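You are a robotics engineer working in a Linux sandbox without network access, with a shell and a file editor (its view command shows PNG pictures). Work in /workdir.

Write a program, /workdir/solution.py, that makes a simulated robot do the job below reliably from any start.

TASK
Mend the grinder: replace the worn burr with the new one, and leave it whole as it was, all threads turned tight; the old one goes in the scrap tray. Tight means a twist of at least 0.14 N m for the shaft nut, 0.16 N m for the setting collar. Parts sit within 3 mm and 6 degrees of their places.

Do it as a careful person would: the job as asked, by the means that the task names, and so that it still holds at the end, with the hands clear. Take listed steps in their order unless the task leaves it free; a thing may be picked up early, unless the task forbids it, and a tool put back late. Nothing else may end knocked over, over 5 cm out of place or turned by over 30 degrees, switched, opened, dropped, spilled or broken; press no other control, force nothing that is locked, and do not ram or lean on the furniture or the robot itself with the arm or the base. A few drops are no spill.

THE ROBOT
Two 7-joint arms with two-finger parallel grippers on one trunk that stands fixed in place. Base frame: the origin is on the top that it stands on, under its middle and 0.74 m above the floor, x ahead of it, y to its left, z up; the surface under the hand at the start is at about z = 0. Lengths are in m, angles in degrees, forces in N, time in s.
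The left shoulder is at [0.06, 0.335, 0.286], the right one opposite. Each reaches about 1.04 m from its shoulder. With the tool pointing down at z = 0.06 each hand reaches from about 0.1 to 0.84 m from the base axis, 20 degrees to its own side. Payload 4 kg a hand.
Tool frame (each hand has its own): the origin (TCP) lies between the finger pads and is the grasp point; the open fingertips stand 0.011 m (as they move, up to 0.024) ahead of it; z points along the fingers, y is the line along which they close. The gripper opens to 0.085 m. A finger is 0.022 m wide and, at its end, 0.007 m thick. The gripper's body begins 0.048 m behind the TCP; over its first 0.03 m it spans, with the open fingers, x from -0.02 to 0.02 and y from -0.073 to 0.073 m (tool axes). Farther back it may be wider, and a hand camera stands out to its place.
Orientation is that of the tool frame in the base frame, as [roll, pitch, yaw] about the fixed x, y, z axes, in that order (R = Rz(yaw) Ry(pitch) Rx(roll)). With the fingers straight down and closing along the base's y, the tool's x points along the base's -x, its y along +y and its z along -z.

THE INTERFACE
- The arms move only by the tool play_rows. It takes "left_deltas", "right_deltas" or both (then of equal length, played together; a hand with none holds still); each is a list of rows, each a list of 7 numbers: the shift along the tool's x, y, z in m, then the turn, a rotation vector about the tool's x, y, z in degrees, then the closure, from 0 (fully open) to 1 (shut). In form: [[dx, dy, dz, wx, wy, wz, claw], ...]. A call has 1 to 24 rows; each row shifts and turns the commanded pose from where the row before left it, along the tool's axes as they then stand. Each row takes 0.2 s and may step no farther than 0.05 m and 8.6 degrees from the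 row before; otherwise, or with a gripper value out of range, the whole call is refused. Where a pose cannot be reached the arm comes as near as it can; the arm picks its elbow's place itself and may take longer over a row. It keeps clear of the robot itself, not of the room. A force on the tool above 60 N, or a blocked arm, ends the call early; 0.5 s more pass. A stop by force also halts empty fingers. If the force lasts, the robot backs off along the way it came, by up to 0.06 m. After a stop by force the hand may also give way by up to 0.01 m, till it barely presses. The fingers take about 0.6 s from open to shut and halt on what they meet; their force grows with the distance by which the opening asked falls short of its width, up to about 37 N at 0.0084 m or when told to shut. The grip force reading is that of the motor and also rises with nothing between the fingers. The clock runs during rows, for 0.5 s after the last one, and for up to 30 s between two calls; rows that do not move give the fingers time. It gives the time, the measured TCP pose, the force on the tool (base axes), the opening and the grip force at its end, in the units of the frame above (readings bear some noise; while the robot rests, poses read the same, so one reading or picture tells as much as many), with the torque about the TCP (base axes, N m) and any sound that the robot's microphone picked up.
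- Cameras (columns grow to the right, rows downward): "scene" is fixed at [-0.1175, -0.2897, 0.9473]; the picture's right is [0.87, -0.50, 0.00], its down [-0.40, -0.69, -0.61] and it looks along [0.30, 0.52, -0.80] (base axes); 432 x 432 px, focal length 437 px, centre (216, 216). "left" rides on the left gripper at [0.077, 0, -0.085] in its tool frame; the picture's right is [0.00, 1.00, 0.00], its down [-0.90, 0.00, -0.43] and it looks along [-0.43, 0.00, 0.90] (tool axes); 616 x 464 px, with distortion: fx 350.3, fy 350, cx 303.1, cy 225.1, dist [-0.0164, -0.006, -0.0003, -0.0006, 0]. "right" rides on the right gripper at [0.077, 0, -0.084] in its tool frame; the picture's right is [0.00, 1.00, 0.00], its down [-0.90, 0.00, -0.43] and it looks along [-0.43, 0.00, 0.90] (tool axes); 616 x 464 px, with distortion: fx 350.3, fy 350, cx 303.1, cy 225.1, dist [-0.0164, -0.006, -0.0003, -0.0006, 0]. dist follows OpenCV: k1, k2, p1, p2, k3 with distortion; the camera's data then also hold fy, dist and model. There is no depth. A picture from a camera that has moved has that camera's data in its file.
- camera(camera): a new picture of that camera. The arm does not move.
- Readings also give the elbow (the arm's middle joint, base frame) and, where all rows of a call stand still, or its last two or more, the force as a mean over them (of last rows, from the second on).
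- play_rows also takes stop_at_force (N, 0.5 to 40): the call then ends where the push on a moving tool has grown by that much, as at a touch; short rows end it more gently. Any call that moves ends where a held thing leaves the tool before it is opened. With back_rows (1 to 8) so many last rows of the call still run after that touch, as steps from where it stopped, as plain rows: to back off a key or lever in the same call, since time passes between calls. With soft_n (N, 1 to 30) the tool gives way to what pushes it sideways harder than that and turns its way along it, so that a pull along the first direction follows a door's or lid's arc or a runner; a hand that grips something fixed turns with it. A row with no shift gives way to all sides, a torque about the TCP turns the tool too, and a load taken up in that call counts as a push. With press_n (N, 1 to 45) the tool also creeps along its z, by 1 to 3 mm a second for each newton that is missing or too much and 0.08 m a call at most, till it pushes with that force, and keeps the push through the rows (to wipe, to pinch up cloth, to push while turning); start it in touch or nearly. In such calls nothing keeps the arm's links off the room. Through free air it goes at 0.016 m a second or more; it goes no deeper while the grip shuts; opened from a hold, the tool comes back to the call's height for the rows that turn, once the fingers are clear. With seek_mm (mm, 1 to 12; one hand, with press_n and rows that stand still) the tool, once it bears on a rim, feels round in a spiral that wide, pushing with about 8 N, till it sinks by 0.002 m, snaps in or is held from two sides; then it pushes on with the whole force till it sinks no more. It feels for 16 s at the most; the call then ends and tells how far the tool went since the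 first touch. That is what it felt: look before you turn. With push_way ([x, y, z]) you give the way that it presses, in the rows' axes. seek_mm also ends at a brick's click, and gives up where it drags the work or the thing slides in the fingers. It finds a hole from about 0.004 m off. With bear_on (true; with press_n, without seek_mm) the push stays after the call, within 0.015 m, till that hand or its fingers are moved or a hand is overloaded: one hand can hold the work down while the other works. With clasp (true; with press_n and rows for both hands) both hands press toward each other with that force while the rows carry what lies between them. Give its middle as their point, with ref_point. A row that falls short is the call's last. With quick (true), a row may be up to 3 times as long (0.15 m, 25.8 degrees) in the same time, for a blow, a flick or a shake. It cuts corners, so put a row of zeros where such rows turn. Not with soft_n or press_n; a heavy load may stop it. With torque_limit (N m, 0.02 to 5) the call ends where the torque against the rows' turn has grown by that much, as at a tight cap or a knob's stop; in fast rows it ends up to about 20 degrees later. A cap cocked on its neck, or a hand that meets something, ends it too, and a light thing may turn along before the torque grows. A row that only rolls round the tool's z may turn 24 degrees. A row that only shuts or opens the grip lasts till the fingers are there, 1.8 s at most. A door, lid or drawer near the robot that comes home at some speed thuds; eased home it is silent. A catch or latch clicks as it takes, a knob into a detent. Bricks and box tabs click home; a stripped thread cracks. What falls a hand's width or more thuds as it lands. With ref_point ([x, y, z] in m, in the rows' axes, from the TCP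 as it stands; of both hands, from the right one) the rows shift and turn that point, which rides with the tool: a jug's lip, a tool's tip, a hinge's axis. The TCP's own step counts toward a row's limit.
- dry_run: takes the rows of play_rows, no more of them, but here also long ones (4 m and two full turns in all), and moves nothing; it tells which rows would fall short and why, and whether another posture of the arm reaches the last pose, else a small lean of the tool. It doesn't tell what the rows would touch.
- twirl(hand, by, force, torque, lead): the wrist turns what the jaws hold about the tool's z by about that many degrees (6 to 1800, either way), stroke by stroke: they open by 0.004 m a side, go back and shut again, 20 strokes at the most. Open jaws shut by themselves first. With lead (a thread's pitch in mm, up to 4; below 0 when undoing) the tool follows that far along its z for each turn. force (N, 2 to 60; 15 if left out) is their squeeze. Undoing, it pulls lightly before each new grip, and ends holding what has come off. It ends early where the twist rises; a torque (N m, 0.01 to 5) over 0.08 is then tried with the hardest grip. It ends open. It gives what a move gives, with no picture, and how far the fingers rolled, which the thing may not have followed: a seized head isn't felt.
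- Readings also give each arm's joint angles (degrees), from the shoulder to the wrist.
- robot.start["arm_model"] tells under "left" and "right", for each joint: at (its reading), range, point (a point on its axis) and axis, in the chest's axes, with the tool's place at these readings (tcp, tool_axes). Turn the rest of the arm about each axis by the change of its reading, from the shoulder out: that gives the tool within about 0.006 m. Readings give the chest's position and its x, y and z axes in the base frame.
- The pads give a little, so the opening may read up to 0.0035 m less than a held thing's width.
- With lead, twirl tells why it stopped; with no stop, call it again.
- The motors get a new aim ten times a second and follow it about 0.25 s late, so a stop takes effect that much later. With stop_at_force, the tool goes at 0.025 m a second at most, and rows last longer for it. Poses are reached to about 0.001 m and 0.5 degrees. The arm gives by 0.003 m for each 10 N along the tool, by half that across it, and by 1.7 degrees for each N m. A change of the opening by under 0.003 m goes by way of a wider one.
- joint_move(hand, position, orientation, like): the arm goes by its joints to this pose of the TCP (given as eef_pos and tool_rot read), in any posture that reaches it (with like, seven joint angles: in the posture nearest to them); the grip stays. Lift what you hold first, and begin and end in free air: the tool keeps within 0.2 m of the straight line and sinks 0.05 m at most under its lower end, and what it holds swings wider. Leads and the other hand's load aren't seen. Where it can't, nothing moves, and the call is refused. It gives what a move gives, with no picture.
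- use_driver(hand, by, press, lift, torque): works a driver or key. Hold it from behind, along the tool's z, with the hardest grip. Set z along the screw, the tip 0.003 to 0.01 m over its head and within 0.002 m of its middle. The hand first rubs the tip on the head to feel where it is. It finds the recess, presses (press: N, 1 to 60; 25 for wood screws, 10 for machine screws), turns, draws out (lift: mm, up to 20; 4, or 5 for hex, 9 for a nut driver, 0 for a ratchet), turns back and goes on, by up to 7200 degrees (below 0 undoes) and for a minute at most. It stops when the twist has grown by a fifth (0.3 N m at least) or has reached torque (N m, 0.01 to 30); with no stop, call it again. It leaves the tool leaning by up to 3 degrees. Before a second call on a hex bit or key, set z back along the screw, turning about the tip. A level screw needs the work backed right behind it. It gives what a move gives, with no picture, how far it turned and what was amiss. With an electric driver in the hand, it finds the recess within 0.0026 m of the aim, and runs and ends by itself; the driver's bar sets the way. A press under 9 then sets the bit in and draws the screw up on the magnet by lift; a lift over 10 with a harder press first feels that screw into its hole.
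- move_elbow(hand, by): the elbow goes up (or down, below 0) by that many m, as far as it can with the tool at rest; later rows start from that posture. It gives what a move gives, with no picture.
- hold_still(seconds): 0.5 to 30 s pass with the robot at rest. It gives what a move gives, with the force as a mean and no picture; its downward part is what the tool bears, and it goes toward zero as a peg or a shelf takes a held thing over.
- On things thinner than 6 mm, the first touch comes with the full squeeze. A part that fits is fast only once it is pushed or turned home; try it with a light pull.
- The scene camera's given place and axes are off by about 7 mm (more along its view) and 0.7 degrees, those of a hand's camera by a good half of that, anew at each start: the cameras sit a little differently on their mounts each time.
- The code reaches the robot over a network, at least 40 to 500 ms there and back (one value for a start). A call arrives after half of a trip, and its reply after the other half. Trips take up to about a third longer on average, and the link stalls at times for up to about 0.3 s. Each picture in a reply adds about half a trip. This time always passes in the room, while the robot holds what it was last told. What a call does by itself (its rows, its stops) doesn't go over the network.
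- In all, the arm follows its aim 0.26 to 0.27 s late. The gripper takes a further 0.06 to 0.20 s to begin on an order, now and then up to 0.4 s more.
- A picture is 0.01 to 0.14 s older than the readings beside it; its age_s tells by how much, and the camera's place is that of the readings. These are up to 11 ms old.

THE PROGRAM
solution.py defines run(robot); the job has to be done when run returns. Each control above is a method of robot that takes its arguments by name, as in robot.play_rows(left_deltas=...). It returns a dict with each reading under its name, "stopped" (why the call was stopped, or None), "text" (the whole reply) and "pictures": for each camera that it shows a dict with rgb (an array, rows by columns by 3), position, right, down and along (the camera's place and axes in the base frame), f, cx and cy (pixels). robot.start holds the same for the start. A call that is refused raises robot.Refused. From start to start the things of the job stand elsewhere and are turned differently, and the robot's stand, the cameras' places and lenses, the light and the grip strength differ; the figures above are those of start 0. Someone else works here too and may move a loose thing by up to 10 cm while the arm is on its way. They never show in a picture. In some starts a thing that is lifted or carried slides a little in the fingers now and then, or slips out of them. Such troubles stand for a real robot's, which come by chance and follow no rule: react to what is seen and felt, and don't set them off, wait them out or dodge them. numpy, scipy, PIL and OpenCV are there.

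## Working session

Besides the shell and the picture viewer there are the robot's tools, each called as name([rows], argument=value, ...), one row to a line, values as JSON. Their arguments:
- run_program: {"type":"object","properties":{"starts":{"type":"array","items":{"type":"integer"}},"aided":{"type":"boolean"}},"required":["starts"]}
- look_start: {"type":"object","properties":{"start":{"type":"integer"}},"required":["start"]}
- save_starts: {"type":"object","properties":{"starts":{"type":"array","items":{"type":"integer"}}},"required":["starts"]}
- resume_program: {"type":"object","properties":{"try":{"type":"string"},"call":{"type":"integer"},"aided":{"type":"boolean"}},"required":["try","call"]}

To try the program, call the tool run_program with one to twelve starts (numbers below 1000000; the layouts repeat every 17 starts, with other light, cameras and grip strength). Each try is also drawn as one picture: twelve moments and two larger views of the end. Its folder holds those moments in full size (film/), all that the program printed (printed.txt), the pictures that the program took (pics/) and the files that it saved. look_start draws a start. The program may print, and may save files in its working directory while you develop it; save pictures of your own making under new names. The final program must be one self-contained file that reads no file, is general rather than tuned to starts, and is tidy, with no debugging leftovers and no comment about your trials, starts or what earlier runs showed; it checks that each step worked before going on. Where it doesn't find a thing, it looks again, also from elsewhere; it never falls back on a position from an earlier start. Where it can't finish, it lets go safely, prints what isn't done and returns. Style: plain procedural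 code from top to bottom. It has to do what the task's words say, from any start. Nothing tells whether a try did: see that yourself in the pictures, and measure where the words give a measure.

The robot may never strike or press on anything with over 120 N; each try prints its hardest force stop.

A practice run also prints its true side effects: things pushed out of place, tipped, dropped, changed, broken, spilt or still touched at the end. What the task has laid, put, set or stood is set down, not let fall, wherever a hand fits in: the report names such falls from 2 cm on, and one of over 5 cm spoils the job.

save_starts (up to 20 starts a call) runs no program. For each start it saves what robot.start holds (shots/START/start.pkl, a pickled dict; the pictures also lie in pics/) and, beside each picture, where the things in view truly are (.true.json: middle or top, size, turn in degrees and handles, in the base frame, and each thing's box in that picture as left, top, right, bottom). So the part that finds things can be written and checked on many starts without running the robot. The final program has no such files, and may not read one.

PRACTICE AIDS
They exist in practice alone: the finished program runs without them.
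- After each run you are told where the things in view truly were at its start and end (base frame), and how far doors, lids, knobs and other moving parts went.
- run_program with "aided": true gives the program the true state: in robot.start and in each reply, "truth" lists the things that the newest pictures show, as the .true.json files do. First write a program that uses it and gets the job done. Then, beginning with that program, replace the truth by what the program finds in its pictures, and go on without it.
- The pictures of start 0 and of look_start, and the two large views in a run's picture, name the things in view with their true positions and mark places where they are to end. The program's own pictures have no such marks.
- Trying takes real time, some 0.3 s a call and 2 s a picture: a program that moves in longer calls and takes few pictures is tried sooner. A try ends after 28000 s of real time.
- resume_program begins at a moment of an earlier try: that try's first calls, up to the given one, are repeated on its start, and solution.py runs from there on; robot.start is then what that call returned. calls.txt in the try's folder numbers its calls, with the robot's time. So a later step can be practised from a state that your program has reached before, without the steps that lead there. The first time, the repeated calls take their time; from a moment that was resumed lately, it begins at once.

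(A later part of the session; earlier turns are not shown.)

```bash
cd /workdir && grep -n -B16 -A3 "stuck no clear" runs/034_start304/log.txt | cut -c1-260; awk '/== put_together setting/,/== put_together bean/' runs/031_start204/log.txt | grep "screw_on/play" | cut -c1-150,200-420 | sed -E 's/stopped in row ([0-9]+).*\[\(/STOP \1 [(/'
```

```text
217-205 reach_round/travel/route_to/reachable dry_run every row is in reach
218-206 travel/go/move/play 13 t 485.4 [0.1663, 0.228, 0.1906] [179.8, 10.0, -37.6] F [-0.8, -0.5, 0.5] T 0.01 w 0.0326   
219-207 reach_round/feel_down/move/play 2 6 t 488.1 [0.1668, 0.2279, 0.1471] [179.8, 10.1, -37.6] F [0.4, 0.5, 0.6] T -0.03 w 0.0326   
220-208 reach_round/settle/move/play 1 t 489.1 [0.167, 0.2281, 0.1457] [179.9, 10.1, -37.5] F [-0.1, -0.1, 0.2] T -0.01 w 0.0326   
221-209 take_off/grip/set_opening/play 1 t 490.8 [0.166, 0.2279, 0.1453] [-179.7, 10.2, -37.5] F [0.6, 0.5, 0.4] T 0.01 w 0.0215   
222-210 take_off/lift_out/move/play 2 8 t 493.3 [0.1661, 0.2283, 0.1866] [-179.7, 9.7, -37.4] F [-1.2, 0.3, 0.2] T -0.04 w 0.0215   
223-211 route_to/reachable dry_run every row is in reach
224-212 route_to/reachable dry_run every row is in reach
225-213 route_to/reachable dry_run every row is in reach
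226-214 go/move/play 20 t 519.0 [0.4521, 0.0474, 0.1557] [180.0, 10.1, -65.1] F [-0.2, 0.4, 0.8] T -0.01 w 0.0215   
227-215 play 8 t 521.5 [0.47, 0.0434, 0.1562] [180.0, 10.1, -65.0] F [-0.2, 0.0, 0.1] T 0.03 w 0.0333   
228-216  2 t 524.3 [0.47, 0.0434, 0.1561] [180.0, 10.1, -65.0] F [-0.6, -0.4, 0.0] T -0.03 w 0.0333   
229-217 truth camera [('d worm', [0.425, 0.036, 0.006], -102.0, 0)]
230-218 set_opening/play 1 t 526.4 [0.4704, 0.0441, 0.1564] [-179.9, 10.1, -64.6] F [0.0, 0.3, -0.6] T -0.05 w 0.0855   [('d worm', [0.425, 0.036, 0.006], -102.0, 0)]
231-feed worm from [0.45 0.05] 0.13 moved 0.029 [0.425, 0.036, 0.006] tilt 0 yaw -102.0 then 0.0
232-219 take_off/reach_round/set_opening/play 1 t 529.7 [0.4706, 0.0451, 0.157] [-179.9, 10.0, -64.9] F [0.4, 0.0, -0.7] T 0.01 w 0.0275   
233:stuck no clear way for the hand
234-220 look_round/set_opening/play 1 t 532.1 [0.4707, 0.0453, 0.1569] [179.9, 9.7, -65.1] F [-1.4, -0.7, -0.2] T -0.11 w 0.0853   
235-end t 532.1 calls 220 strokes -91.5 16.5 axis [0.16398277 0.229957  ]
333 put_together/f/screw_on/play 14 0.28 t 712.7 [0.1638, 0.2277, 0.1283] [-179.9, 10.0, -91.6] F [-1.8, 2.1, 0.5] T 0.01 w 0.0592   [('collar', [0.16
335 put_together/f/screw_on/play 14 0.21000000000000002 t 721.2 [0.1639, 0.2275, 0.1293] [-179.8, 10.2, -91.4] F [-2.1, 0.4, 3.4] T 0.01 w 0.0584   [(
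337 put_together/f/screw_on/play 14 0.24000000000000002 t 730.3 [0.1638, 0.228, 0.1288] [-179.9, 10.1, -91.5] F [-2.3, 2.6, 0.7] T 0.02 w 0.0584   [('
339 put_together/f/screw_on/play 14 0.27 t 739.0 [0.1639, 0.228, 0.1286] [179.7, 10.1, -91.3] F [-3.2, 2.0, 3.2] T -0.01 w 0.0589   [('collar', [0.164
341 put_together/f/screw_on/play 14 0.21000000000000002 t 748.1 [0.1639, 0.2273, 0.1272] [179.8, 9.9, -91.5] F [-3.3, 0.6, 0.5] T 0.0 w 0.0591   [('co
343 put_together/f/screw_on/play 14 0.26 t 756.6 [0.1641, 0.2272, 0.1272] [-180.0, 9.9, -91.7] F [-1.6, 1.0, 0.7] T 0.04 w 0.0591   [('collar', [0.164
345 put_together/f/screw_on/play 14 0.26 t 765.2 [0.164, 0.2267, 0.1269] [-179.7, 10.0, -91.7] F [-2.1, 1.3, 2.7] T 0.02 w 0.0588   [('collar', [0.164
347 put_together/f/screw_on/play 14 0.23 t 774.0 [0.1639, 0.2265, 0.126] [180.0, 10.0, -91.4] F [-0.9, 1.9, 0.0] T 0.06 w 0.0579   [('collar', [0.164,
349 put_together/f/screw_on/play 14 0.29000000000000004 t 782.7 [0.1641, 0.2271, 0.1262] [179.8, 10.1, -91.7] F [-2.8, 0.7, 1.3] T 0.04 w 0.0589   [('
351 put_together/f/screw_on/play 24 0.25 t 792.4 [0.1639, 0.2266, 0.1244] [179.9, 9.8, -91.3] F [1.0, -1.0, 0.9] T 0.06 w 0.0581   [('collar', [0.164,
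353 put_together/f/screw_on/play 24 0.28 t 800.6 [0.1656, 0.2278, 0.1254] [-179.7, 9.9, -52.8] F [0.0, 2.5, 1.5] T -0.13 w 0.058 STOP 12 [('collar', [0.164, 0.23, 0.112], -131.0, 0)]
355 put_together/f/screw_on/play 24 0.26 t 804.9 [0.166, 0.2292, 0.1252] [179.8, 10.1, -23.6] F [0.4, -0.1, 0.9] T -0.32 w 0.0592 STOP 2 [('collar', [0.164, 0.23, 0.112], -133.0, 0)]
```

```bash
cd /workdir && ls -la . src dev old && cat mk.sh && wc -l src/*.py && cat src/a_head.py
```

```text
.:
total 96
drwxr-xr-x  9 agent agent  4096 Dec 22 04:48 .
drwxr-xr-x 22 root  root   4096 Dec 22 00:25 ..
drwxr-xr-x  2 agent agent  4096 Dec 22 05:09 dev
-rw-r--r--  1 agent agent   272 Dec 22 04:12 mk.sh
-rw-r--r--  1 agent agent   183 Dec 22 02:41 mk_stub.sh
drwxr-xr-x  4 agent agent  4096 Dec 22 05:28 old
drwxr-xr-x  2 agent agent  4096 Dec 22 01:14 pics
drwxr-xr-x 68 agent agent  4096 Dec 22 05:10 runs
drwxr-xr-x 23 agent agent  4096 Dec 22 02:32 shots
-rw-r--r--  1 agent agent 51402 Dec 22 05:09 solution.py
drwxr-xr-x  2 agent agent  4096 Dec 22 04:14 src
drwxr-xr-x  3 agent agent  4096 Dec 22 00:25 start0

dev:
total 92
drwxr-xr-x 2 agent agent 4096 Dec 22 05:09 .
drwxr-xr-x 9 agent agent 4096 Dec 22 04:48 ..
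-rw-r--r-- 1 agent agent  418 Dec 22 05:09 begin.py
-rw-r--r-- 1 agent agent  899 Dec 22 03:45 data.py
-rw-r--r-- 1 agent agent  773 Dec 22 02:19 e1.py
-rw-r--r-- 1 agent agent 3136 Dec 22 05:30 env.py
-rw-r--r-- 1 agent agent  627 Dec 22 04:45 ev.py
-rw-r--r-- 1 agent agent 5808 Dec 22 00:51 lib.py
-rw-r--r-- 1 agent agent  646 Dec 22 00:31 mont.py
-rw-r--r-- 1 agent agent 3309 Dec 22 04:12 offline.py
-rw-r--r-- 1 agent agent 3202 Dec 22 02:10 parts.py
-rw-r--r-- 1 agent agent  772 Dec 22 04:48 state.py
-rw-r--r-- 1 agent agent 3140 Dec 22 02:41 stub.py
-rw-r--r-- 1 agent agent  879 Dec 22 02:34 survey_test.py
-rw-r--r-- 1 agent agent 2376 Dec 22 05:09 t_drop.py
-rw-r--r-- 1 agent agent 4515 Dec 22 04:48 t_flip.py
-rw-r--r-- 1 agent agent 1556 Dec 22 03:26 t_reach.py
-rw-r--r-- 1 agent agent  563 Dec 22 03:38 t_short.py
-rw-r--r-- 1 agent agent 1844 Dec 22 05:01 t_twist.py
-rw-r--r-- 1 agent agent 1699 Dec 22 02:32 top.py
-rw-r--r-- 1 agent agent 2979 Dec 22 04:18 wrap.py

old:
total 16
drwxr-xr-x 4 agent agent 4096 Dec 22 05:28 .
drwxr-xr-x 9 agent agent 4096 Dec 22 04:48 ..
drwxr-xr-x 2 agent agent 4096 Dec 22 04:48 src_v1
drwxr-xr-x 2 agent agent 4096 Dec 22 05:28 src_v1b

src:
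total 64
drwxr-xr-x 2 agent agent  4096 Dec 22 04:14 .
drwxr-xr-x 9 agent agent  4096 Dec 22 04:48 ..
-rw-r--r-- 1 agent agent  3817 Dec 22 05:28 a_head.py
-rw-r--r-- 1 agent agent  6339 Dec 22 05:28 b_motion.py
-rw-r--r-- 1 agent agent  6402 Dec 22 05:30 c_plan.py
-rw-r--r-- 1 agent agent  7851 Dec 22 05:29 d1_see.py
-rw-r--r-- 1 agent agent 11226 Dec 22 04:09 d2_find.py
-rw-r--r-- 1 agent agent 14027 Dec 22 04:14 e_job.py
# usage: sh mk.sh [extra files...]   (no args: clean build)
cd /workdir; cat src/a_head.py src/b_motion.py src/c_plan.py src/d1_see.py src/d2_find.py src/e_job.py "$@" > solution.py && python3 -c "import ast;ast.parse(open('solution.py').read())"; wc -l solution.py; date
   64 src/a_head.py
  148 src/b_motion.py
  129 src/c_plan.py
  144 src/d1_see.py
  244 src/d2_find.py
  355 src/e_job.py
 1084 total
"""Replace the worn burr of the grinder with the new one."""
from types import SimpleNamespace

import cv2
import numpy as np
from scipy.optimize import least_squares
from scipy.spatial import cKDTree
from scipy.spatial.transform import Rotation

# ---------------------------------------------------------------- the things (m, degrees, N, N m)
# width: where a part is gripped; tip: the fingertips over its foot; seat: its foot's height in the grinder;
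# entry: how far over the seat its foot first meets the grinder; profile: radius and height of its rims, from the
# lower bore round the outside to the upper bore; rests: the tilts at which it can lie on the table.
THROAT = SimpleNamespace(
    name="bean throat", width=0.054, radius=0.027, height=0.030, tip=0.017, seat=0.122, entry=0.024, hue="grey",
    profile=[(0.0149, 0), (0.0175, 0), (0.018, 0.008), (0.0242, 0.008), (0.0269, 0.016), (0.0269, 0.0303),
             (0.0242, 0.0303), (0.0146, 0.011)], rests=(0, 60, 90, 180), pitch=0, turns=0)
COLLAR = SimpleNamespace(
    name="setting collar", width=0.059, radius=0.030, height=0.036, tip=0.011, seat=0.094, entry=0.024, hue="red",
    profile=[(0.0266, 0), (0.0295, 0.001), (0.0296, 0.026), (0.0242, 0.0363), (0.0188, 0.036)],
    rests=(0, 90, 180), pitch=0.002, turns=3.0)
RING = SimpleNamespace(
    name="grinding ring", width=0.044, radius=0.022, height=0.028, tip=0.014, seat=0.092, entry=0.030, hue="grey",
    profile=[(0.0167, 0), (0.0218, 0.0005), (0.0216, 0.028), (0.0167, 0.0283)], rests=(0, 90), pitch=0, turns=0)
NUT = SimpleNamespace(
    name="shaft nut", width=0.020, radius=0.010, height=0.012, tip=0.0035, seat=0.130, entry=0.010, hue="yellow",
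    profile=[(0.0037, 0), (0.0098, 0.001), (0.0098, 0.0118), (0.0037, 0.012)], rests=(0, 90), pitch=0.001, turns=4.9)
WORM = SimpleNamespace(
    name="feed worm", width=0.022, radius=0.011, height=0.012, tip=0.0035, seat=0.118, entry=0.027, hue="grey",
    profile=[(0.0044, 0), (0.0105, 0), (0.0103, 0.012), (0.0044, 0.012)], rests=(0, 90), pitch=0, turns=0)
NEW_BURR = SimpleNamespace(
    name="new burr", width=0.018, radius=0.016, height=0.026, tip=0.0192, seat=0.092, entry=0.053, hue="grey",
    profile=[(0.005, 0), (0.0157, 0.0005), (0.0091, 0.0165), (0.0092, 0.026), (0.0041, 0.026)],
    rests=(0, 107, 180), pitch=0, turns=0)
WORN_BURR = SimpleNamespace(**{**vars(NEW_BURR), "name": "worn burr", "hue": "rust"})
GRINDER = SimpleNamespace(height=0.152, profile=[(0.0268, 0.152), (0.0098, 0.142), (0.0035, 0.142)])    # from above
CLEAR = 0.160           # a carried part's foot is over the whole grinder at this height

TRAY_SIZE = np.array([0.130, 0.100, 0.028])
TRAY_FLOOR = 0.004
LEAFLET_SIZE = np.array([0.193, 0.420, 0.265])
LEAFLET_RUN = 0.15      # how far its board leans back

LEAN = 10.0             # the hand leans towards its camera, so that it can work beside the other arm's foot
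GAP = 0.020             # the fingers open this much wider than a part
HOVER = 0.045           # the hand looks at a part from this far over its grip
LOOKOUTS = np.array([[0.27, -0.20, 0.40, 90, 0], [0.26, -0.18, 0.40, 0, 0], [0.24, 0.10, 0.40, 0, 0],
                     [0.22, 0.02, 0.40, -80, 0], [0.26, -0.18, 0.40, -90, 0], [0.10, 0.08, 0.36, -60, 0],
                     [0.14, 0.17, 0.36, 0, 0], [0.12, -0.10, 0.36, -30, 0]])
UP = np.array([0.0, 0.0, 1.0])
CELL = 0.0025           # the chart: points of the table's top, this far apart
CHART = np.moveaxis(np.mgrid[-0.2:0.65:CELL, -0.55:0.65:CELL, 0:1], 0, -1)[:, :, 0]

robot = None
hand = SimpleNamespace()    # the right hand: reading, pose, commanded place and axes, closure, what it holds
room = SimpleNamespace()    # where things are


class Stuck(Exception):
    """A step that can't be done."""


class Lost(Exception):
    """The part has left the fingers."""
```

```bash
cd /workdir && cat src/b_motion.py src/c_plan.py
```

```text
# ---------------------------------------------------------------- moving the right hand
# A pose is [x, y, z, yaw, lean]; the yaw is not wrapped, as it stands for the wrist's winding.
# A part's lie is [x, y, z, heading, tilt] of its foot's middle and its axis.

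def turn_of(lie):
    return Rotation.from_euler("yz", np.asarray(lie)[..., [4, 3]], degrees=True).as_matrix()


def axes_of(pose):
    return turn_of(pose) * [1, -1, -1]


def resting(thing, place, heading=0.0, tilt=0.0):
    """The lie of a part that rests at this tilt on the floor, with its middle over that place of it."""
    turn = turn_of([0, 0, 0, heading, tilt])
    lowest = min(z * turn[2, 2] - r * abs(turn[2, 0]) for r, z in thing.profile)
    return np.array([*(place[:2] - turn[:2, 2] * thing.height / 2), place[2] - lowest, heading, tilt])


def middle_of(thing, lie):
    return lie[:3] + turn_of(lie)[:, 2] * thing.height / 2


def measured(side="right"):
    turn = Rotation.from_euler("xyz", hand.reading[side + "_tool_rot"], degrees=True)
    return np.array(hand.reading[side + "_eef_pos"]), turn.as_matrix()


def raised(pose, by):
    return pose + np.array([0, 0, by, 0, 0])


def backed(pose, by):
    """The pose drawn back along the fingers."""
    return pose - np.array([*axes_of(pose)[:, 2] * by, 0, 0])


def closure(opening):
    return float(np.clip(1 - opening / 0.085, 0, 1))


def tip_ahead(opening):
    """How far the fingertips stand ahead of the TCP: they swing on links as they close."""
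    return np.sqrt(0.057 ** 2 - (opening / 2 - 0.0055) ** 2) - 0.0324


def take_measured_pose():
    hand.place, hand.axes = measured()
    _, lean, yaw = Rotation.from_matrix(hand.axes).as_euler("xyz", degrees=True)
    hand.pose = np.array([*hand.place, hand.pose[3] + (yaw - hand.pose[3] + 180) % 360 - 180, lean])


def rows_through(poses, claws):
    rows, place, axes = [], hand.place, hand.axes
    for pose, claw in zip(poses, claws):
        turn = Rotation.from_matrix(axes.T @ axes_of(pose)).as_rotvec(degrees=True)
        rows.append([*(axes.T @ (pose[:3] - place)).tolist(), *turn.tolist(), claw])
        place, axes = pose[:3], axes_of(pose)
    return rows


def play(poses, claws=None, **options):
    """Go through the poses, one a row; returns why the hand was stopped, or None."""
    claws = claws or [hand.claw] * len(poses)
    for first in range(0, len(poses), 24):
        rows = rows_through(poses[first:first + 24], claws[first:])
        hand.reading = robot.play_rows(right_deltas=rows, **options)
        hand.pose, hand.claw = poses[first + len(rows) - 1], rows[-1][6]
        place, axes = measured()
        if hand.reading["stopped"] or "press_n" in options or np.linalg.norm(place - hand.pose[:3]) > 0.012:
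            take_measured_pose()
            return hand.reading["stopped"] or "fell short"
        # The commanded pose creeps from call to call: draw its estimate towards the reading, less the arm's give.
        give = axes @ (axes.T @ hand.reading["right_contact_force"] * [0.00015, 0.00015, 0.0003])
        off = Rotation.from_matrix(axes @ axes_of(hand.pose).T).as_rotvec(degrees=True)
        off -= 1.7 * np.array(hand.reading["right_torque"])
        hand.place = hand.pose[:3] + 0.4 * (place - give - hand.pose[:3])
        hand.axes = Rotation.from_rotvec(0.4 * off, degrees=True).as_matrix() @ axes_of(hand.pose)
    return None


def between(start, ends, step, turn):
    poses = []
    for end in ends:
        change = end - start
        count = int(np.ceil(max(np.linalg.norm(change[:3]) / step, np.linalg.norm(change[3:]) / turn, 0.5)))
        poses += [start + change * (i + 1) / count for i in range(count)]
        start = end
    return poses


def move(*ends, **options):
    return play(between(hand.pose, ends, 0.025 if hand.part else 0.036, 7.0), **options)


def settle(pose):
    """Go to the pose and correct until the hand is well within a millimetre of it."""
    for _ in range(4):
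        stopped = move(pose)
        if stopped or np.linalg.norm(measured()[0] - pose[:3]) < 0.0007:
            return stopped
    return None


def set_opening(opening):
    play([hand.pose], [closure(opening)])


def reachable(ends):
    poses = between(hand.pose, ends, 0.5, 45.0)
    return "fall short" not in robot.dry_run(right_deltas=rows_through(poses, [hand.claw] * len(poses)))["text"]


def usual_hold(thing, lean=LEAN):
    """How a part sits in the fingers: its foot's middle in the tool's axes, and the lean that keeps it upright."""
    pad = np.array([0, 0, tip_ahead(thing.width) - 0.005])
    height = max(thing.tip + 0.005, 0.0066 + 0.011 * abs(np.sin(np.radians(lean))))
    return pad - axes_of([0, 0, 0, 0, lean]).T @ UP * height, lean


def pose_for(hold, foot, yaw):
    """The pose that has a part, held in this way, upright with its foot at that place."""
    return np.array([*(foot - axes_of([0, 0, 0, yaw, hold[1]]) @ hold[0]), yaw, hold[1]])


def stow_left_arm():
    """Swing the left arm out to its own side, where it leaves the grinder free."""
    model = robot.start["arm_model"]["left"]
    angles = [-85.0, 15.0, 0.0, 70.0, 0.0, 95.0, -95.0]
    turn, shift = np.eye(3), np.array(robot.start["chest position"])
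    for axis, point, now, angle in zip(model["axis"], model["point"], model["at"], angles):
        joint = Rotation.from_rotvec(np.array(axis) / np.linalg.norm(axis) * (angle - now), degrees=True).as_matrix()
        shift, turn = shift + turn @ (point - joint @ point), turn @ joint
    goal, goal_axes = shift + turn @ model["tcp"], turn @ np.array(model["tool_axes"]).T
    place, axes = measured("left")
    rows = []
    for end in ([min(place[0], 0.33), place[1], 0.45], [0.33, max(place[1], 0.6), 0.45], goal):
        count = int(np.linalg.norm(end - place) / 0.04) + 1
        rows += [[*(axes.T @ (end - place) / count).tolist(), 0, 0, 0, 0]] * count
        place = np.array(end)
    for first in range(0, len(rows), 24):
        hand.reading = robot.play_rows(left_deltas=rows[first:first + 24])
    orientation = Rotation.from_matrix(goal_axes).as_euler("xyz", degrees=True).tolist()
    hand.reading = robot.joint_move(hand="left", position=goal.tolist(), orientation=orientation, like=angles)
    if np.linalg.norm(measured("left")[0] - goal) > 0.05:
        raise Stuck("the left arm did not get out of the way")


# ---------------------------------------------------------------- keeping clear of the room

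def flat_turn(yaw):
    return Rotation.from_euler("z", yaw, degrees=True).as_matrix()


def grid(*spans):
    return np.stack(np.meshgrid(*spans, indexing="ij"), -1).reshape(-1, len(spans))


def post_points(centre, radius, top):
    polar = grid(np.linspace(0, 2 * np.pi, int(radius * 1200), endpoint=False), np.arange(top, 0, -0.006))
    wall = np.stack([np.cos(polar[:, 0]) * radius, np.sin(polar[:, 0]) * radius, polar[:, 1]], 1)
    lid = wall[wall[:, 2] == top]
    return np.vstack([wall] + [lid * [k, k, 1] for k in (0, 0.25, 0.5, 0.75)]) + [centre[0], centre[1], 0]


def mast_points():
    """The robot's own mast between the arms: its foot, its bracket and its pole, which leans back."""
    pole = post_points((0, 0), 0.02, 0.75)
    pole[:, 0] -= 0.26 * (pole[:, 2] - 0.1)
    bracket = grid(np.linspace(-0.125, 0.076, 34), np.linspace(-0.028, 0.028, 10), [0.08, 0.09, 0.1])
    return np.vstack([post_points((0, 0), 0.05, 0.06), bracket, pole[pole[:, 2] > 0.1]])


def tray_points(tray):
    box = grid(np.linspace(-0.5, 0.5, 27), np.linspace(-0.5, 0.5, 21), [0.5, 1.0])
    return (box[np.abs(box[:, :2]).max(1) == 0.5] * TRAY_SIZE) @ flat_turn(tray[2]).T + [tray[0], tray[1], 0]


def leaflet_points(leaflet):
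    """Its board and its foot plate; leaflet is x, y of the middle of its front edge, and its yaw."""
    unit = grid(np.linspace(0, 1, 36), np.linspace(-0.5, 0.5, 50))[:, [0, 1, 0]]
    shape = np.vstack([unit * [LEAFLET_RUN, *LEAFLET_SIZE[1:]], unit * [*LEAFLET_SIZE[:2], 0] + 0.004 * UP])
    return shape @ flat_turn(leaflet[2]).T + [leaflet[0], leaflet[1], 0]


def obstacles(without=None):
    """Points on all that stands about, but for the given part, or the grinder."""
    points = [mast_points(), post_points((0.06, 0.33), 0.047, 0.33), post_points((0.06, -0.33), 0.047, 0.33)]
    if room.grinder is not None and without != "grinder":
        points += [post_points(room.grinder, 0.055, 0.092), post_points(room.grinder, 0.030, 0.152)]
    if room.leaflet is not None:
        points.append(leaflet_points(room.leaflet))
    if room.tray is not None:
        points.append(tray_points(room.tray))
    points += [lie[:3] + post_points((0, 0), thing.radius, thing.height) @ turn_of(lie).T
               for name, (thing, lie) in room.loose.items() if name != without]
    return cKDTree(np.vstack(points))


def hand_balls(opening):
    """The hand, its camera and what it holds as balls [x, y, z, radius] in the tool's axes."""
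    tip, side = tip_ahead(opening), opening / 2
    half = [[0.006, side + 0.004, tip - 0.005, 0.006], [-0.006, side + 0.004, tip - 0.005, 0.006],
            [0, side + 0.006, tip - 0.02, 0.012], [0, side + 0.010, tip - 0.04, 0.014],
            [0, side + 0.014, tip - 0.06, 0.017], [0, 0.042 + side / 4, -0.062, 0.021],
            [0, 0.02, -0.066, 0.022], [0, 0.04, -0.09, 0.022], [0.055, 0.025, -0.17, 0.025]]
    balls = half + [[x, -y, z, r] for x, y, z, r in half]
    balls += [[0, 0, -0.118, 0.040], [0, 0, -0.16, 0.047], [0, 0, -0.22, 0.047], [0, 0, -0.28, 0.047],
              [0.083, 0, -0.097, 0.033], [0.05, 0, -0.125, 0.025]]
    if hand.part:
        balls.append([*(hand.hold[0] - [0, 0, hand.part.radius / 2]), hand.part.radius * 1.1])
    return np.array(balls)


def clearance(poses, opening, tree):
    """The least distance between the hand in any of these poses and the things or the wall."""
    balls = hand_balls(opening)
    centres = balls[:, :3] @ axes_of(poses).transpose(0, 2, 1) + poses[:, None, :3]
    distance = tree.query(centres, distance_upper_bound=0.08)[0]
    return float((np.minimum(distance, room.wall - centres[..., 0]) - balls[:, 3]).min())


def within_reach(poses):
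    """A quick test that the wrist is neither too near the shoulder nor too far, and not wound to its end."""
    wrists = poses[:, :3] - 0.31 * axes_of(poses)[:, :, 2] - [0.06, -0.335, 0.286]
    spans, headings = np.linalg.norm(wrists, axis=1), np.degrees(np.arctan2(wrists[:, 1], wrists[:, 0]))
    return spans.min() > 0.25 and spans.max() < 0.715 and np.abs(poses[:, 3] - headings).max() < 200


def route_to(goal, then=()):
    """Up, across and down to the goal, as low as is clear, such that the poses after it can follow."""
    tree, opening, start = obstacles(), hand.reading["right_grip_width"], hand.pose
    if np.linalg.norm((goal - start)[:2]) < 0.005 and abs(goal[3] - start[3]) < 5:
        return [goal]
    tests = 0
    for wanted in (0.015, 0.003):
        for level in np.arange(min(start[2], goal[2]), 0.47, 0.02):
            first, last = raised(start, max(level - start[2], 0)), raised(goal, max(level - goal[2], 0))
            ways = [[first, last]] + [[first, np.array([*corner, *(first[2:] + last[2:]) / 2]), last]
                                      for corner in grid([0.09, 0.14, 0.19, 0.25], [0.13, 0.05, -0.03, -0.11])]
            for way in sorted(ways, key=lambda way: np.linalg.norm(np.diff(way, axis=0)[:, :2], axis=1).sum()):
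                steps = np.array([first, *between(first, way[1:], 0.015, 8.0)])
                if within_reach(steps) and clearance(steps, opening, tree) >= wanted:
                    if reachable(way + [goal, *then]):
                        return way + [goal]
                    tests += 1
                    if tests == 6:
                        return None
    return None


def travel(goal):
    way = route_to(goal)
    if way is None:
        raise Stuck("no clear way for the hand")
    go(*way)


def rate_pose(pose, opening, tree):
    """The cost of working at this pose, come at from above and then along the fingers; infinite where it can't be."""
    hover = backed(pose, HOVER)
    poses = np.array([pose, backed(pose, HOVER / 2), *(raised(hover, by) for by in (0, 0.025, 0.055, 0.095))])
    if not within_reach(poses[:3]):
        return np.inf
    gap = clearance(poses, opening, tree)
    return np.inf if gap < 0.002 else 10 * max(0.02 - gap, 0)


def first_route(choices, most=24):
    """Of (cost, pose, ...) choices, the cheapest that the hand can get to: the choice and the way to over it."""
    for choice in sorted((c for c in choices if c[0] < np.inf), key=lambda c: c[0])[:most]:
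        way = route_to(backed(choice[1], HOVER), then=[choice[1]])
        if way:
            return choice, way
    return None, None
```

```bash
cd /workdir && cat src/d1_see.py
```

```text
# ---------------------------------------------------------------- pictures of the right hand's camera

def view_of(picture):
    """A picture with its camera, its colours as [red over green, blue over green, brightness] and its edges."""
    view = SimpleNamespace(position=np.array(picture["position"]), dist=picture["dist"],
                           axes=np.array([picture["right"], picture["down"], picture["along"]]).T,
                           focal=np.array([picture["f"], picture["fy"]]), centre=np.array([picture["cx"], picture["cy"]]))
    light = np.log(cv2.GaussianBlur(picture["rgb"].astype(np.float32), (0, 0), 0.8) + 8)
    view.colour = np.dstack([light[..., 0] - light[..., 1], light[..., 2] - light[..., 1], light.max(2)])
    dx, dy = (cv2.Scharr(light, -1, *way) / 32 for way in ((1, 0), (0, 1)))
    strength = (dx * dx + dy * dy).sum(2)
    crest = strength / (cv2.dilate(strength, np.ones((3, 3), np.uint8)) + 1e-9)
    doubled = np.dstack([(dx * dx - dy * dy).sum(2), (2 * dx * dy).sum(2)])
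    view.edges = cv2.GaussianBlur(doubled * (crest / (strength + 0.03 ** 2))[..., None], (0, 0), 0.6)
    view.blurred = 2 * cv2.GaussianBlur(view.edges, (0, 0), 1.8)
    return view


def look():
    return view_of(robot.camera(camera="right")["pictures"]["right"])


def camera_of(view, mount=None):
    """The camera's place and axes, corrected by how it really sits on the hand."""
    mount = room.mount if mount is None else mount
    position = view.position + room.shift + view.axes @ mount[:3]
    return position, view.axes @ Rotation.from_rotvec(mount[3:]).as_matrix()


def project(view, points, mount=None):
    position, axes = camera_of(view, mount)
    local = (points - position) @ axes
    flat = local[..., :2] / np.maximum(local[..., 2:], 0.005)
    square = np.minimum((flat ** 2).sum(-1, keepdims=True), 2)
    k1, k2, p1, p2, k3 = view.dist
    scale = 1 + square * (k1 + square * (k2 + square * k3)) + 2 * flat @ [[p2], [p1]]
    return view.centre + view.focal * (flat * scale + square * [p2, p1])


def sample(image, pixels):
    """The image's values at the pixels; zero outside it."""
    spots = pixels.reshape(-1, 2).astype(np.float32)
    padded = np.resize(spots, (len(spots) // 1024 + 1, 1024, 2))
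    values = cv2.remap(image, padded, None, cv2.INTER_LINEAR).reshape(-1, *image.shape[2:])
    return values[:len(spots)].reshape(pixels.shape[:-1] + image.shape[2:])


def circle(radius, height, count=36):
    angles = np.arange(count) * 2 * np.pi / count
    return np.stack([radius * np.cos(angles), radius * np.sin(angles), np.full(count, height)], 1)


def faces_of(thing):
    """The faces of a part's profile: the first corner, the run to the next and the outward normal, each as r, z."""
    corners = np.array(thing.profile)
    runs = np.diff(corners, axis=0)
    return list(zip(corners, runs, runs[:, ::-1] * [1, -1] / np.linalg.norm(runs, axis=1, keepdims=True)))


def round_axis(radius, height, angle):
    return np.stack(np.broadcast_arrays(radius * np.cos(angle), radius * np.sin(angle), height), -1)


def outline(thing, eyes):
    """The rims and flanks of a part as curves, and how well their points are seen, for eyes in its own axes."""
    out, up = np.hypot(eyes[:, :1], eyes[:, 1:2]), eyes[:, 2:]
    angles, shares = np.arange(32) * np.pi / 16, np.linspace(0.1, 0.9, 8)
    facing = [(outward * (out * np.cos(angles) - r) + upward * (up - z)) / np.hypot(out, up)
              for (r, z), _, (outward, upward) in faces_of(thing)]
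    curves = [(r, z, angles, np.clip(3 * np.max(facing[max(k - 1, 0):k + 1], 0), 0, 1))
              for k, (r, z) in enumerate(thing.profile)]
    for (r, z), (widening, rise), _ in faces_of(thing):
        if rise > 0.005:
            cosine = np.clip((r + widening * (up - z) / rise) / (out + 1e-9), -1, 1)
            curves += [(r + widening * shares, z + rise * shares, side * np.arccos(cosine),
                        out / np.hypot(out, up) * (np.abs(cosine) < 1)) for side in (-1, 1)]
    brim, level = max(thing.profile)
    for r, z, angle, seen in curves:
        share = (level - z) / (up - z)
        passing = np.hypot(r * np.cos(angle) * (1 - share) + out * share, r * np.sin(angle) * (1 - share))
        hidden = (share > 0) & (passing < 0.95 * brim) & (np.max(z) != thing.profile[-1][1] or up < 0)
        yield round_axis(r, z, angle + np.arctan2(eyes[:, 1:2], eyes[:, :1])), seen * ~hidden


def outline_score(view, thing, lies, blurred=False):
    """How well the picture's edges bear out the part in each of these lies, from 0 to 1."""
    turns, total, count = turn_of(lies), 0, 0
    for curve, seen in outline(thing, ((camera_of(view)[0] - lies[:, None, :3]) @ turns)[:, 0]):
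        pixels = project(view, lies[:, None, :3] + curve @ turns.transpose(0, 2, 1))
        x, y = np.moveaxis(np.gradient(pixels, axis=1), -1, 0)
        edges = sample(view.blurred if blurred else view.edges, pixels)
        agreement = ((y * y - x * x) * edges[..., 0] - 2 * x * y * edges[..., 1]) / (x * x + y * y + 1e-9)
        total, count = total + (agreement * seen).sum(1), count + seen.sum(1)
    return total / np.maximum(count, 1)


def hue_score(view, thing, lies):
    """The share of the part's upturned faces, in each of these lies, on which its own colour is seen."""
    turns, total, count = turn_of(lies), 0, 0
    colour, angles = has_hue(view, thing.hue), np.arange(16) * np.pi / 8
    for corner, run, normal in faces_of(thing):
        upturned = turns[:, 2] @ round_axis(*normal, angles).T > 0.65
        for share in (0.3, 0.7) if upturned.any() else ():
            points = lies[:, None, :3] + round_axis(*corner + share * run, angles) @ turns.transpose(0, 2, 1)
            total, count = total + (sample(colour, project(view, points)) * upturned).sum(1), count + upturned.sum(1)
    return total / np.maximum(count, 1)


def lie_score(view, thing, lies, blurred=False):
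    return outline_score(view, thing, lies, blurred) * np.minimum(0.3 + hue_score(view, thing, lies), 1)


def best_lie(views, thing, guess, spread, penalty=np.zeros(5)):
    """The lie within that spread of the guess that the views bear out best, and its score.

    It tries lies at random, then ever closer about the best ones. The penalty is per unit of change."""
    random, spread = np.random.default_rng(0), np.array(spread)
    fine = np.minimum(spread, [0.002, 0.002, 0.002, 10, 6])
    changes, count = np.zeros((1, 5)), int(np.clip(8 * np.prod(spread[fine > 0] / fine[fine > 0]), 400, 20000))
    for stage, reach in enumerate([spread, fine, fine / 2, fine / 4, fine / 10]):
        changes = np.resize(changes, (count, 5)) + random.uniform(-1, 1, (count, 5)) * reach
        lies = guess + changes.clip(-spread, spread)
        lies[:, :3] = guess[:3] + (lies[:, :3] - guess[:3]) @ flat_turn(guess[3]).T
        lies[:, :3] += (turn_of(guess)[:, 2] - turn_of(lies)[:, :, 2]) * thing.height / 2
        scores = np.mean([lie_score(view, thing, lies, stage == 0) for view in views], 0)
        order = np.argsort(np.abs(changes) @ penalty - scores)
        changes, count = changes[order[:30 // (stage + 1)]], 900 // (stage + 1)
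    return lies[order[0]], scores[order[0]]


def fit_mount():
    """From the sightings of the shaft's end, work out how the camera sits and where the shaft is.

    Returns the worst misfit in pixels."""
    def misfit(unknown):
        top = np.array([*unknown[6:], NUT.seat + NUT.height])
        errors = [(project(view, top, unknown[:6]) - pixel) / 0.5 for view, pixel, _ in room.sightings]
        return np.concatenate([*errors, unknown[:3] / 0.004, unknown[3:6] / np.radians(0.3)])

    best = least_squares(misfit, np.array([*room.mount, *room.grinder]), loss="soft_l1", x_scale=0.001)
    room.mount, room.grinder = best.x[:6], best.x[6:]
    return np.abs(best.fun[:-6]).max() * 0.5
```

```bash
cd /workdir && cat src/d2_find.py
```

```text
# ---------------------------------------------------------------- finding things

def has_hue(view, hue):
    """Which pixels have this colour, judged against the mat's, so that the light's own colour doesn't matter."""
    red, blue = np.moveaxis(view.colour[..., :2] - room.mat, -1, 0)
    masks = {"mat": (np.abs(red - blue) < 0.09) & (np.abs(red + blue) < 0.09),
             "grey": (red - blue > 0.09) & (red < 0.3) & (blue > -0.4),
             "yellow": (blue < -0.6) & (red < 0.52),
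             "rust": (blue < -0.4) & (red > 0.42),
             "red": (blue > -0.4) & (red > 0.5)}
    return masks[hue].astype(np.float32)


def from_above(view, image, height):
    """The image as it falls on the table's chart at that height."""
    return sample(image, project(view, CHART + height * UP))


def mat_chart(views, height=0.0):
    """Where any view sees the bare mat through the point at that height."""
    return np.max([from_above(view, has_hue(view, "mat"), height) for view in views], 0) > 0.9


def shows_face(view, thing, foot):
    """Whether the part's own colour is seen where its top face would be."""
    face = circle((thing.rims[0][0] + thing.rims[1][0]) / 2, thing.height)
    return sample(has_hue(view, thing.hue), project(view, foot + face)).mean() > 0.5


def away_from(place, distance):
    return np.linalg.norm(CHART[..., :2] - place[:2], axis=-1) > distance


def best_box(layers, yaws):
    """The x, y and yaw at which boxes best cover their charts, and the sum of the charts' means over them.

    A layer is a chart and a box: its middle's offset and its size."""
    best = -np.inf, None
    span = np.arange(-0.3, 0.3 + CELL / 2, CELL)
    offsets = grid(span, span).reshape(len(span), len(span), 2)
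    for yaw in yaws:
        local, total = offsets @ flat_turn(yaw)[:2, :2], 0
        for chart, middle, size in layers:
            box = (np.abs(local - middle) < np.array(size) / 2).all(-1).astype(np.float32)
            total = total + cv2.filter2D(chart.astype(np.float32), -1, box / box.sum(), borderType=cv2.BORDER_CONSTANT)
        if total.max() > best[0]:
            best = total.max(), np.array([*CHART.reshape(-1, 3)[total.argmax(), :2], yaw])
    return best[1], best[0]


def sight_shaft(view, guess):
    """The view and the pixel of the nut on the shaft's end, in a list that is empty if it isn't seen there."""
    foot, score = best_foot(view, SHAFT_RIMS, np.array([*guess[:2], 0]), 0.014)
    seen = score > 0.3 and shows_face(view, NUT, foot + NUT.seat * UP)
    return [(view, project(view, foot + (NUT.seat + NUT.height) * UP), score)] if seen else []


def spot_grinder(views):
    """Of the small yellow spots, the one that most views bear out as the shaft's nut: its place and sightings."""
    best = 0, None, []
    for view in views:
        yellow = from_above(view, has_hue(view, "yellow"), NUT.seat + NUT.height) > 0.5
        _, _, stats, middles = cv2.connectedComponentsWithStats(yellow.astype(np.uint8))
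        for area, (column, row) in zip(stats[:, cv2.CC_STAT_AREA] * CELL ** 2, middles):
            if 0.0001 < area < 0.0008:
                place = CHART[round(row), round(column), :2]
                sightings = [sighting for other in views for sighting in sight_shaft(other, place)]
                total = sum(score for _, _, score in sightings)
                if len(sightings) > 1 and total > best[0]:
                    best = total, place, sightings
    return best[1:]


def spot_tray(views):
    """The yellow box through which no view sees the mat, or None."""
    heights = (0, TRAY_SIZE[2])
    yellow = np.max([np.min([from_above(view, has_hue(view, "yellow"), z) for z in heights], 0) for view in views], 0)
    chart = np.where(np.max([mat_chart(views, z) for z in heights], 0), -1, yellow)
    tray, score = best_box([(chart, [0, 0], TRAY_SIZE[:2])], np.arange(-90, 90, 3))
    return tray if score > 0.4 else None


def spot_leaflet(mat):
    """The large box with no mat under it, and mat along its front and its right end, or None."""
    depth, width = LEAFLET_SIZE[:2]
    layers = [(~mat, [depth / 2, 0], [depth, width]), (~mat, [0.01, 0], [0.02, width]), (mat, [-0.01, 0], [0.02, width]),
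              (~mat, [depth / 2, 0.01 - width / 2], [depth, 0.02]), (mat, [depth / 2, -0.01 - width / 2], [depth, 0.02])]
    leaflet, score = best_box(layers, np.arange(-30, 30.1, 1.5))
    return leaflet if score > 4.3 else None


def share_on_ring(chart, radius):
    """For each cell, the chart's mean on a ring about it."""
    half = int(radius / CELL) + 1
    ring = np.zeros((2 * half + 1,) * 2, np.float32)
    np.add.at(ring, tuple(np.round(circle(radius / CELL, 0)[:, :2].T).astype(int) + half), 1)
    return cv2.filter2D(chart, -1, ring / ring.sum())


def part_scores(thing, view, allowed):
    """A chart of how well the view bears out the part standing on the mat."""
    face = from_above(view, has_hue(view, thing.hue), thing.height)
    mat = from_above(view, has_hue(view, "mat"), 0)
    likely = allowed & (share_on_ring(face, (thing.rims[0][0] + thing.rims[1][0]) / 2) > 0.5)
    likely &= share_on_ring(mat, thing.radius + 0.008) > 0.15
    scores = np.zeros(likely.shape, np.float32)
    if likely.any():
        fine = grid([-1, 0, 1], [-1, 0, 1], [0]) * CELL / 3
        scores[likely] = np.max([rim_score(view, thing.rims, CHART[likely] + step) for step in fine], 0)
    return scores


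def spot_part(thing, views):
    """The foot of the part where it stands on the mat, or None; places that proved empty count for less."""
    allowed = away_from(room.grinder, 0.045)
    for other, foot in room.loose.values():
        if other is not thing:
            allowed &= away_from(foot, other.radius + 0.012)
    doubt = sum(0.12 * ~away_from(place, 0.01) for place in room.empty)
    scores = np.array([cv2.dilate(part_scores(thing, view, allowed), np.ones((3, 3), np.uint8)) - doubt for view in views])
    total = np.maximum(scores - 0.2, 0).sum(0) * (scores.max(0) > 0.38)
    if not total.any():
        return None
    cell = np.unravel_index(total.argmax(), total.shape)
    return best_foot(views[scores[:, cell[0], cell[1]].argmax()], thing.rims, CHART[cell], 0.006)[0]


# ---------------------------------------------------------------- looking

def look_round(lookouts):
    """Go from one lookout to the next; after each, give all the views so far."""
    views = []
    set_opening(0.085)
    for pose in lookouts:
        way = route_to(pose)
        if way:
            go(*way)
            views.append(look())
            yield views


def survey():
    """Find the grinder, the scrap tray, the leaflet, the wall, the free part of the mat and the new burr."""
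    go(np.array([min(hand.pose[0], 0.33), hand.pose[1], LOOKOUTS[0, 2], hand.pose[3], 0]))
    for views in look_round(LOOKOUTS):
        if len(views) < 5:
            continue
        patch = grid(np.arange(0.15, 0.4, 0.01), np.arange(-0.38, -0.1, 0.01), [0])
        colours = np.vstack([sample(view.colour, project(view, patch)) for view in views])
        room.mat = np.median(colours[colours[:, 2] > 0, :2], axis=0)
        room.grinder, room.sightings = spot_grinder(views)
        if room.grinder is None:
            continue
        fit_mount()
        mat = mat_chart(views)
        room.tray, room.leaflet = spot_tray(views), spot_leaflet(mat)
        room.wall = CHART[mat.sum(1) * CELL > 0.1, 0, 0].max()
        room.free = cv2.distanceTransform(cv2.medianBlur(mat.astype(np.uint8), 7), cv2.DIST_L2, 5) * CELL
        if room.tray is not None and room.leaflet is not None:
            foot = spot_part(NEW_BURR, views)
            if foot is not None:
                room.loose[NEW_BURR.name] = NEW_BURR, foot
                return
    raise Stuck("the grinder, the new burr, the scrap tray and the leaflet are not all to be seen")


def calibrate():
    """Look at the shaft's end from near by and from three sides, which tells how the camera sits on the hand."""
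    travel(work_pose(THROAT, -75, 0.14))
    choose_strokes()
    close = []
    for yaw, rise in ((-75, 0.14), (room.high, 0.06), (room.low, 0.045), (room.middle, 0.08), (room.high, 0.1)):
        if len(close) < 3:
            travel(work_pose(THROAT, yaw, rise))
            close += sight_shaft(look(), room.grinder)
    room.sightings += close
    if len(close) < 2 or fit_mount() > 4:
        raise Stuck("the views of the grinder's shaft don't agree")


def find_part(thing, foot):
    """Where the part stands that should stand about there, or None."""
    view = look()
    seen, score = best_foot(view, thing.rims, foot, 0.012)
    return seen if score > 0.35 and shows_face(view, thing, seen) else spot_part(thing, [view])


def search(thing):
    for views in look_round(LOOKOUTS[[2, 3, 5, 6, 7, 1, 4, 0]]):
        foot = spot_part(thing, views)
        if foot is not None:
            room.loose[thing.name] = thing, foot
            return
    raise Stuck(f"the {thing.name} is nowhere to be seen")


def find_tray():
    """Look for the tray from where the hand is, and then from higher up."""
    tray = spot_tray([look()])
    for pose in LOOKOUTS[[1, 4, 2, 0]]:
        if tray is None:
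            travel(pose)
            tray = spot_tray([look()])
    if tray is None:
        raise Stuck("the scrap tray is nowhere to be seen")
    room.tray = tray


def hold_has_kept():
    """Look whether the held part has slid down or tilted between the pads, and note how it sits now."""
    thing, view, (place, axes) = hand.part, look(), measured()
    upright = axes @ axes_of([0, 0, 0, 0, hand.hold[1]]).T
    pads = place + axes @ hand.hold[0] + upright @ UP * (thing.tip + 0.005)
    shifts = grid([-0.0005, 0, 0.0005], [-0.0005, 0, 0.0005], np.arange(-0.014, 0.005, 0.0005))
    best = 0, None, 0, 0
    for tilt in np.arange(-24, 25, 3):
        turn = upright @ Rotation.from_euler("y", tilt, degrees=True).as_matrix()
        feet = pads + (shifts - UP * (thing.tip + 0.005)) @ turn.T
        scores = rim_score(view, thing.rims, feet, turn) - 0.004 * abs(tilt) - 4 * np.abs(shifts[:, 2])
        if scores.max() > best[0]:
            best = scores.max(), feet[scores.argmax()], shifts[scores.argmax(), 2], tilt
    score, foot, slide, tilt = best
    kept = score > 0.2 and abs(slide) < 0.003 and abs(tilt) < 5
    if score > 0.2 and not kept:
        hand.hold = axes.T @ (foot - place) * [1, 0, 1], hand.hold[1] - tilt
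    return kept


def rise_on_shaft(thing):
    """How far over its seat the part is seen in the grinder: 0 if it is home, None if it isn't there."""
    rims = [rim for rim in thing.rims if rim[0] > 0.005]
    shifts = grid([-0.0005, 0, 0.0005], [-0.0005, 0, 0.0005], np.arange(-0.002, 0.025, 0.0005))
    feet, rise = shifts + [*room.grinder, thing.seat], None
    for yaw in (room.middle, room.high, room.low):
        travel(work_pose(thing, yaw, 0.19 - thing.seat - thing.tip))
        view = look()
        scores = rim_score(view, rims, feet)
        if scores.max() > 0.28 and shows_face(view, thing, feet[scores.argmax()]):
            if scores[shifts[:, 2] < 0.0022].max() > 0.8 * scores.max():
                return 0
            rise = shifts[scores.argmax(), 2]
    return rise
```

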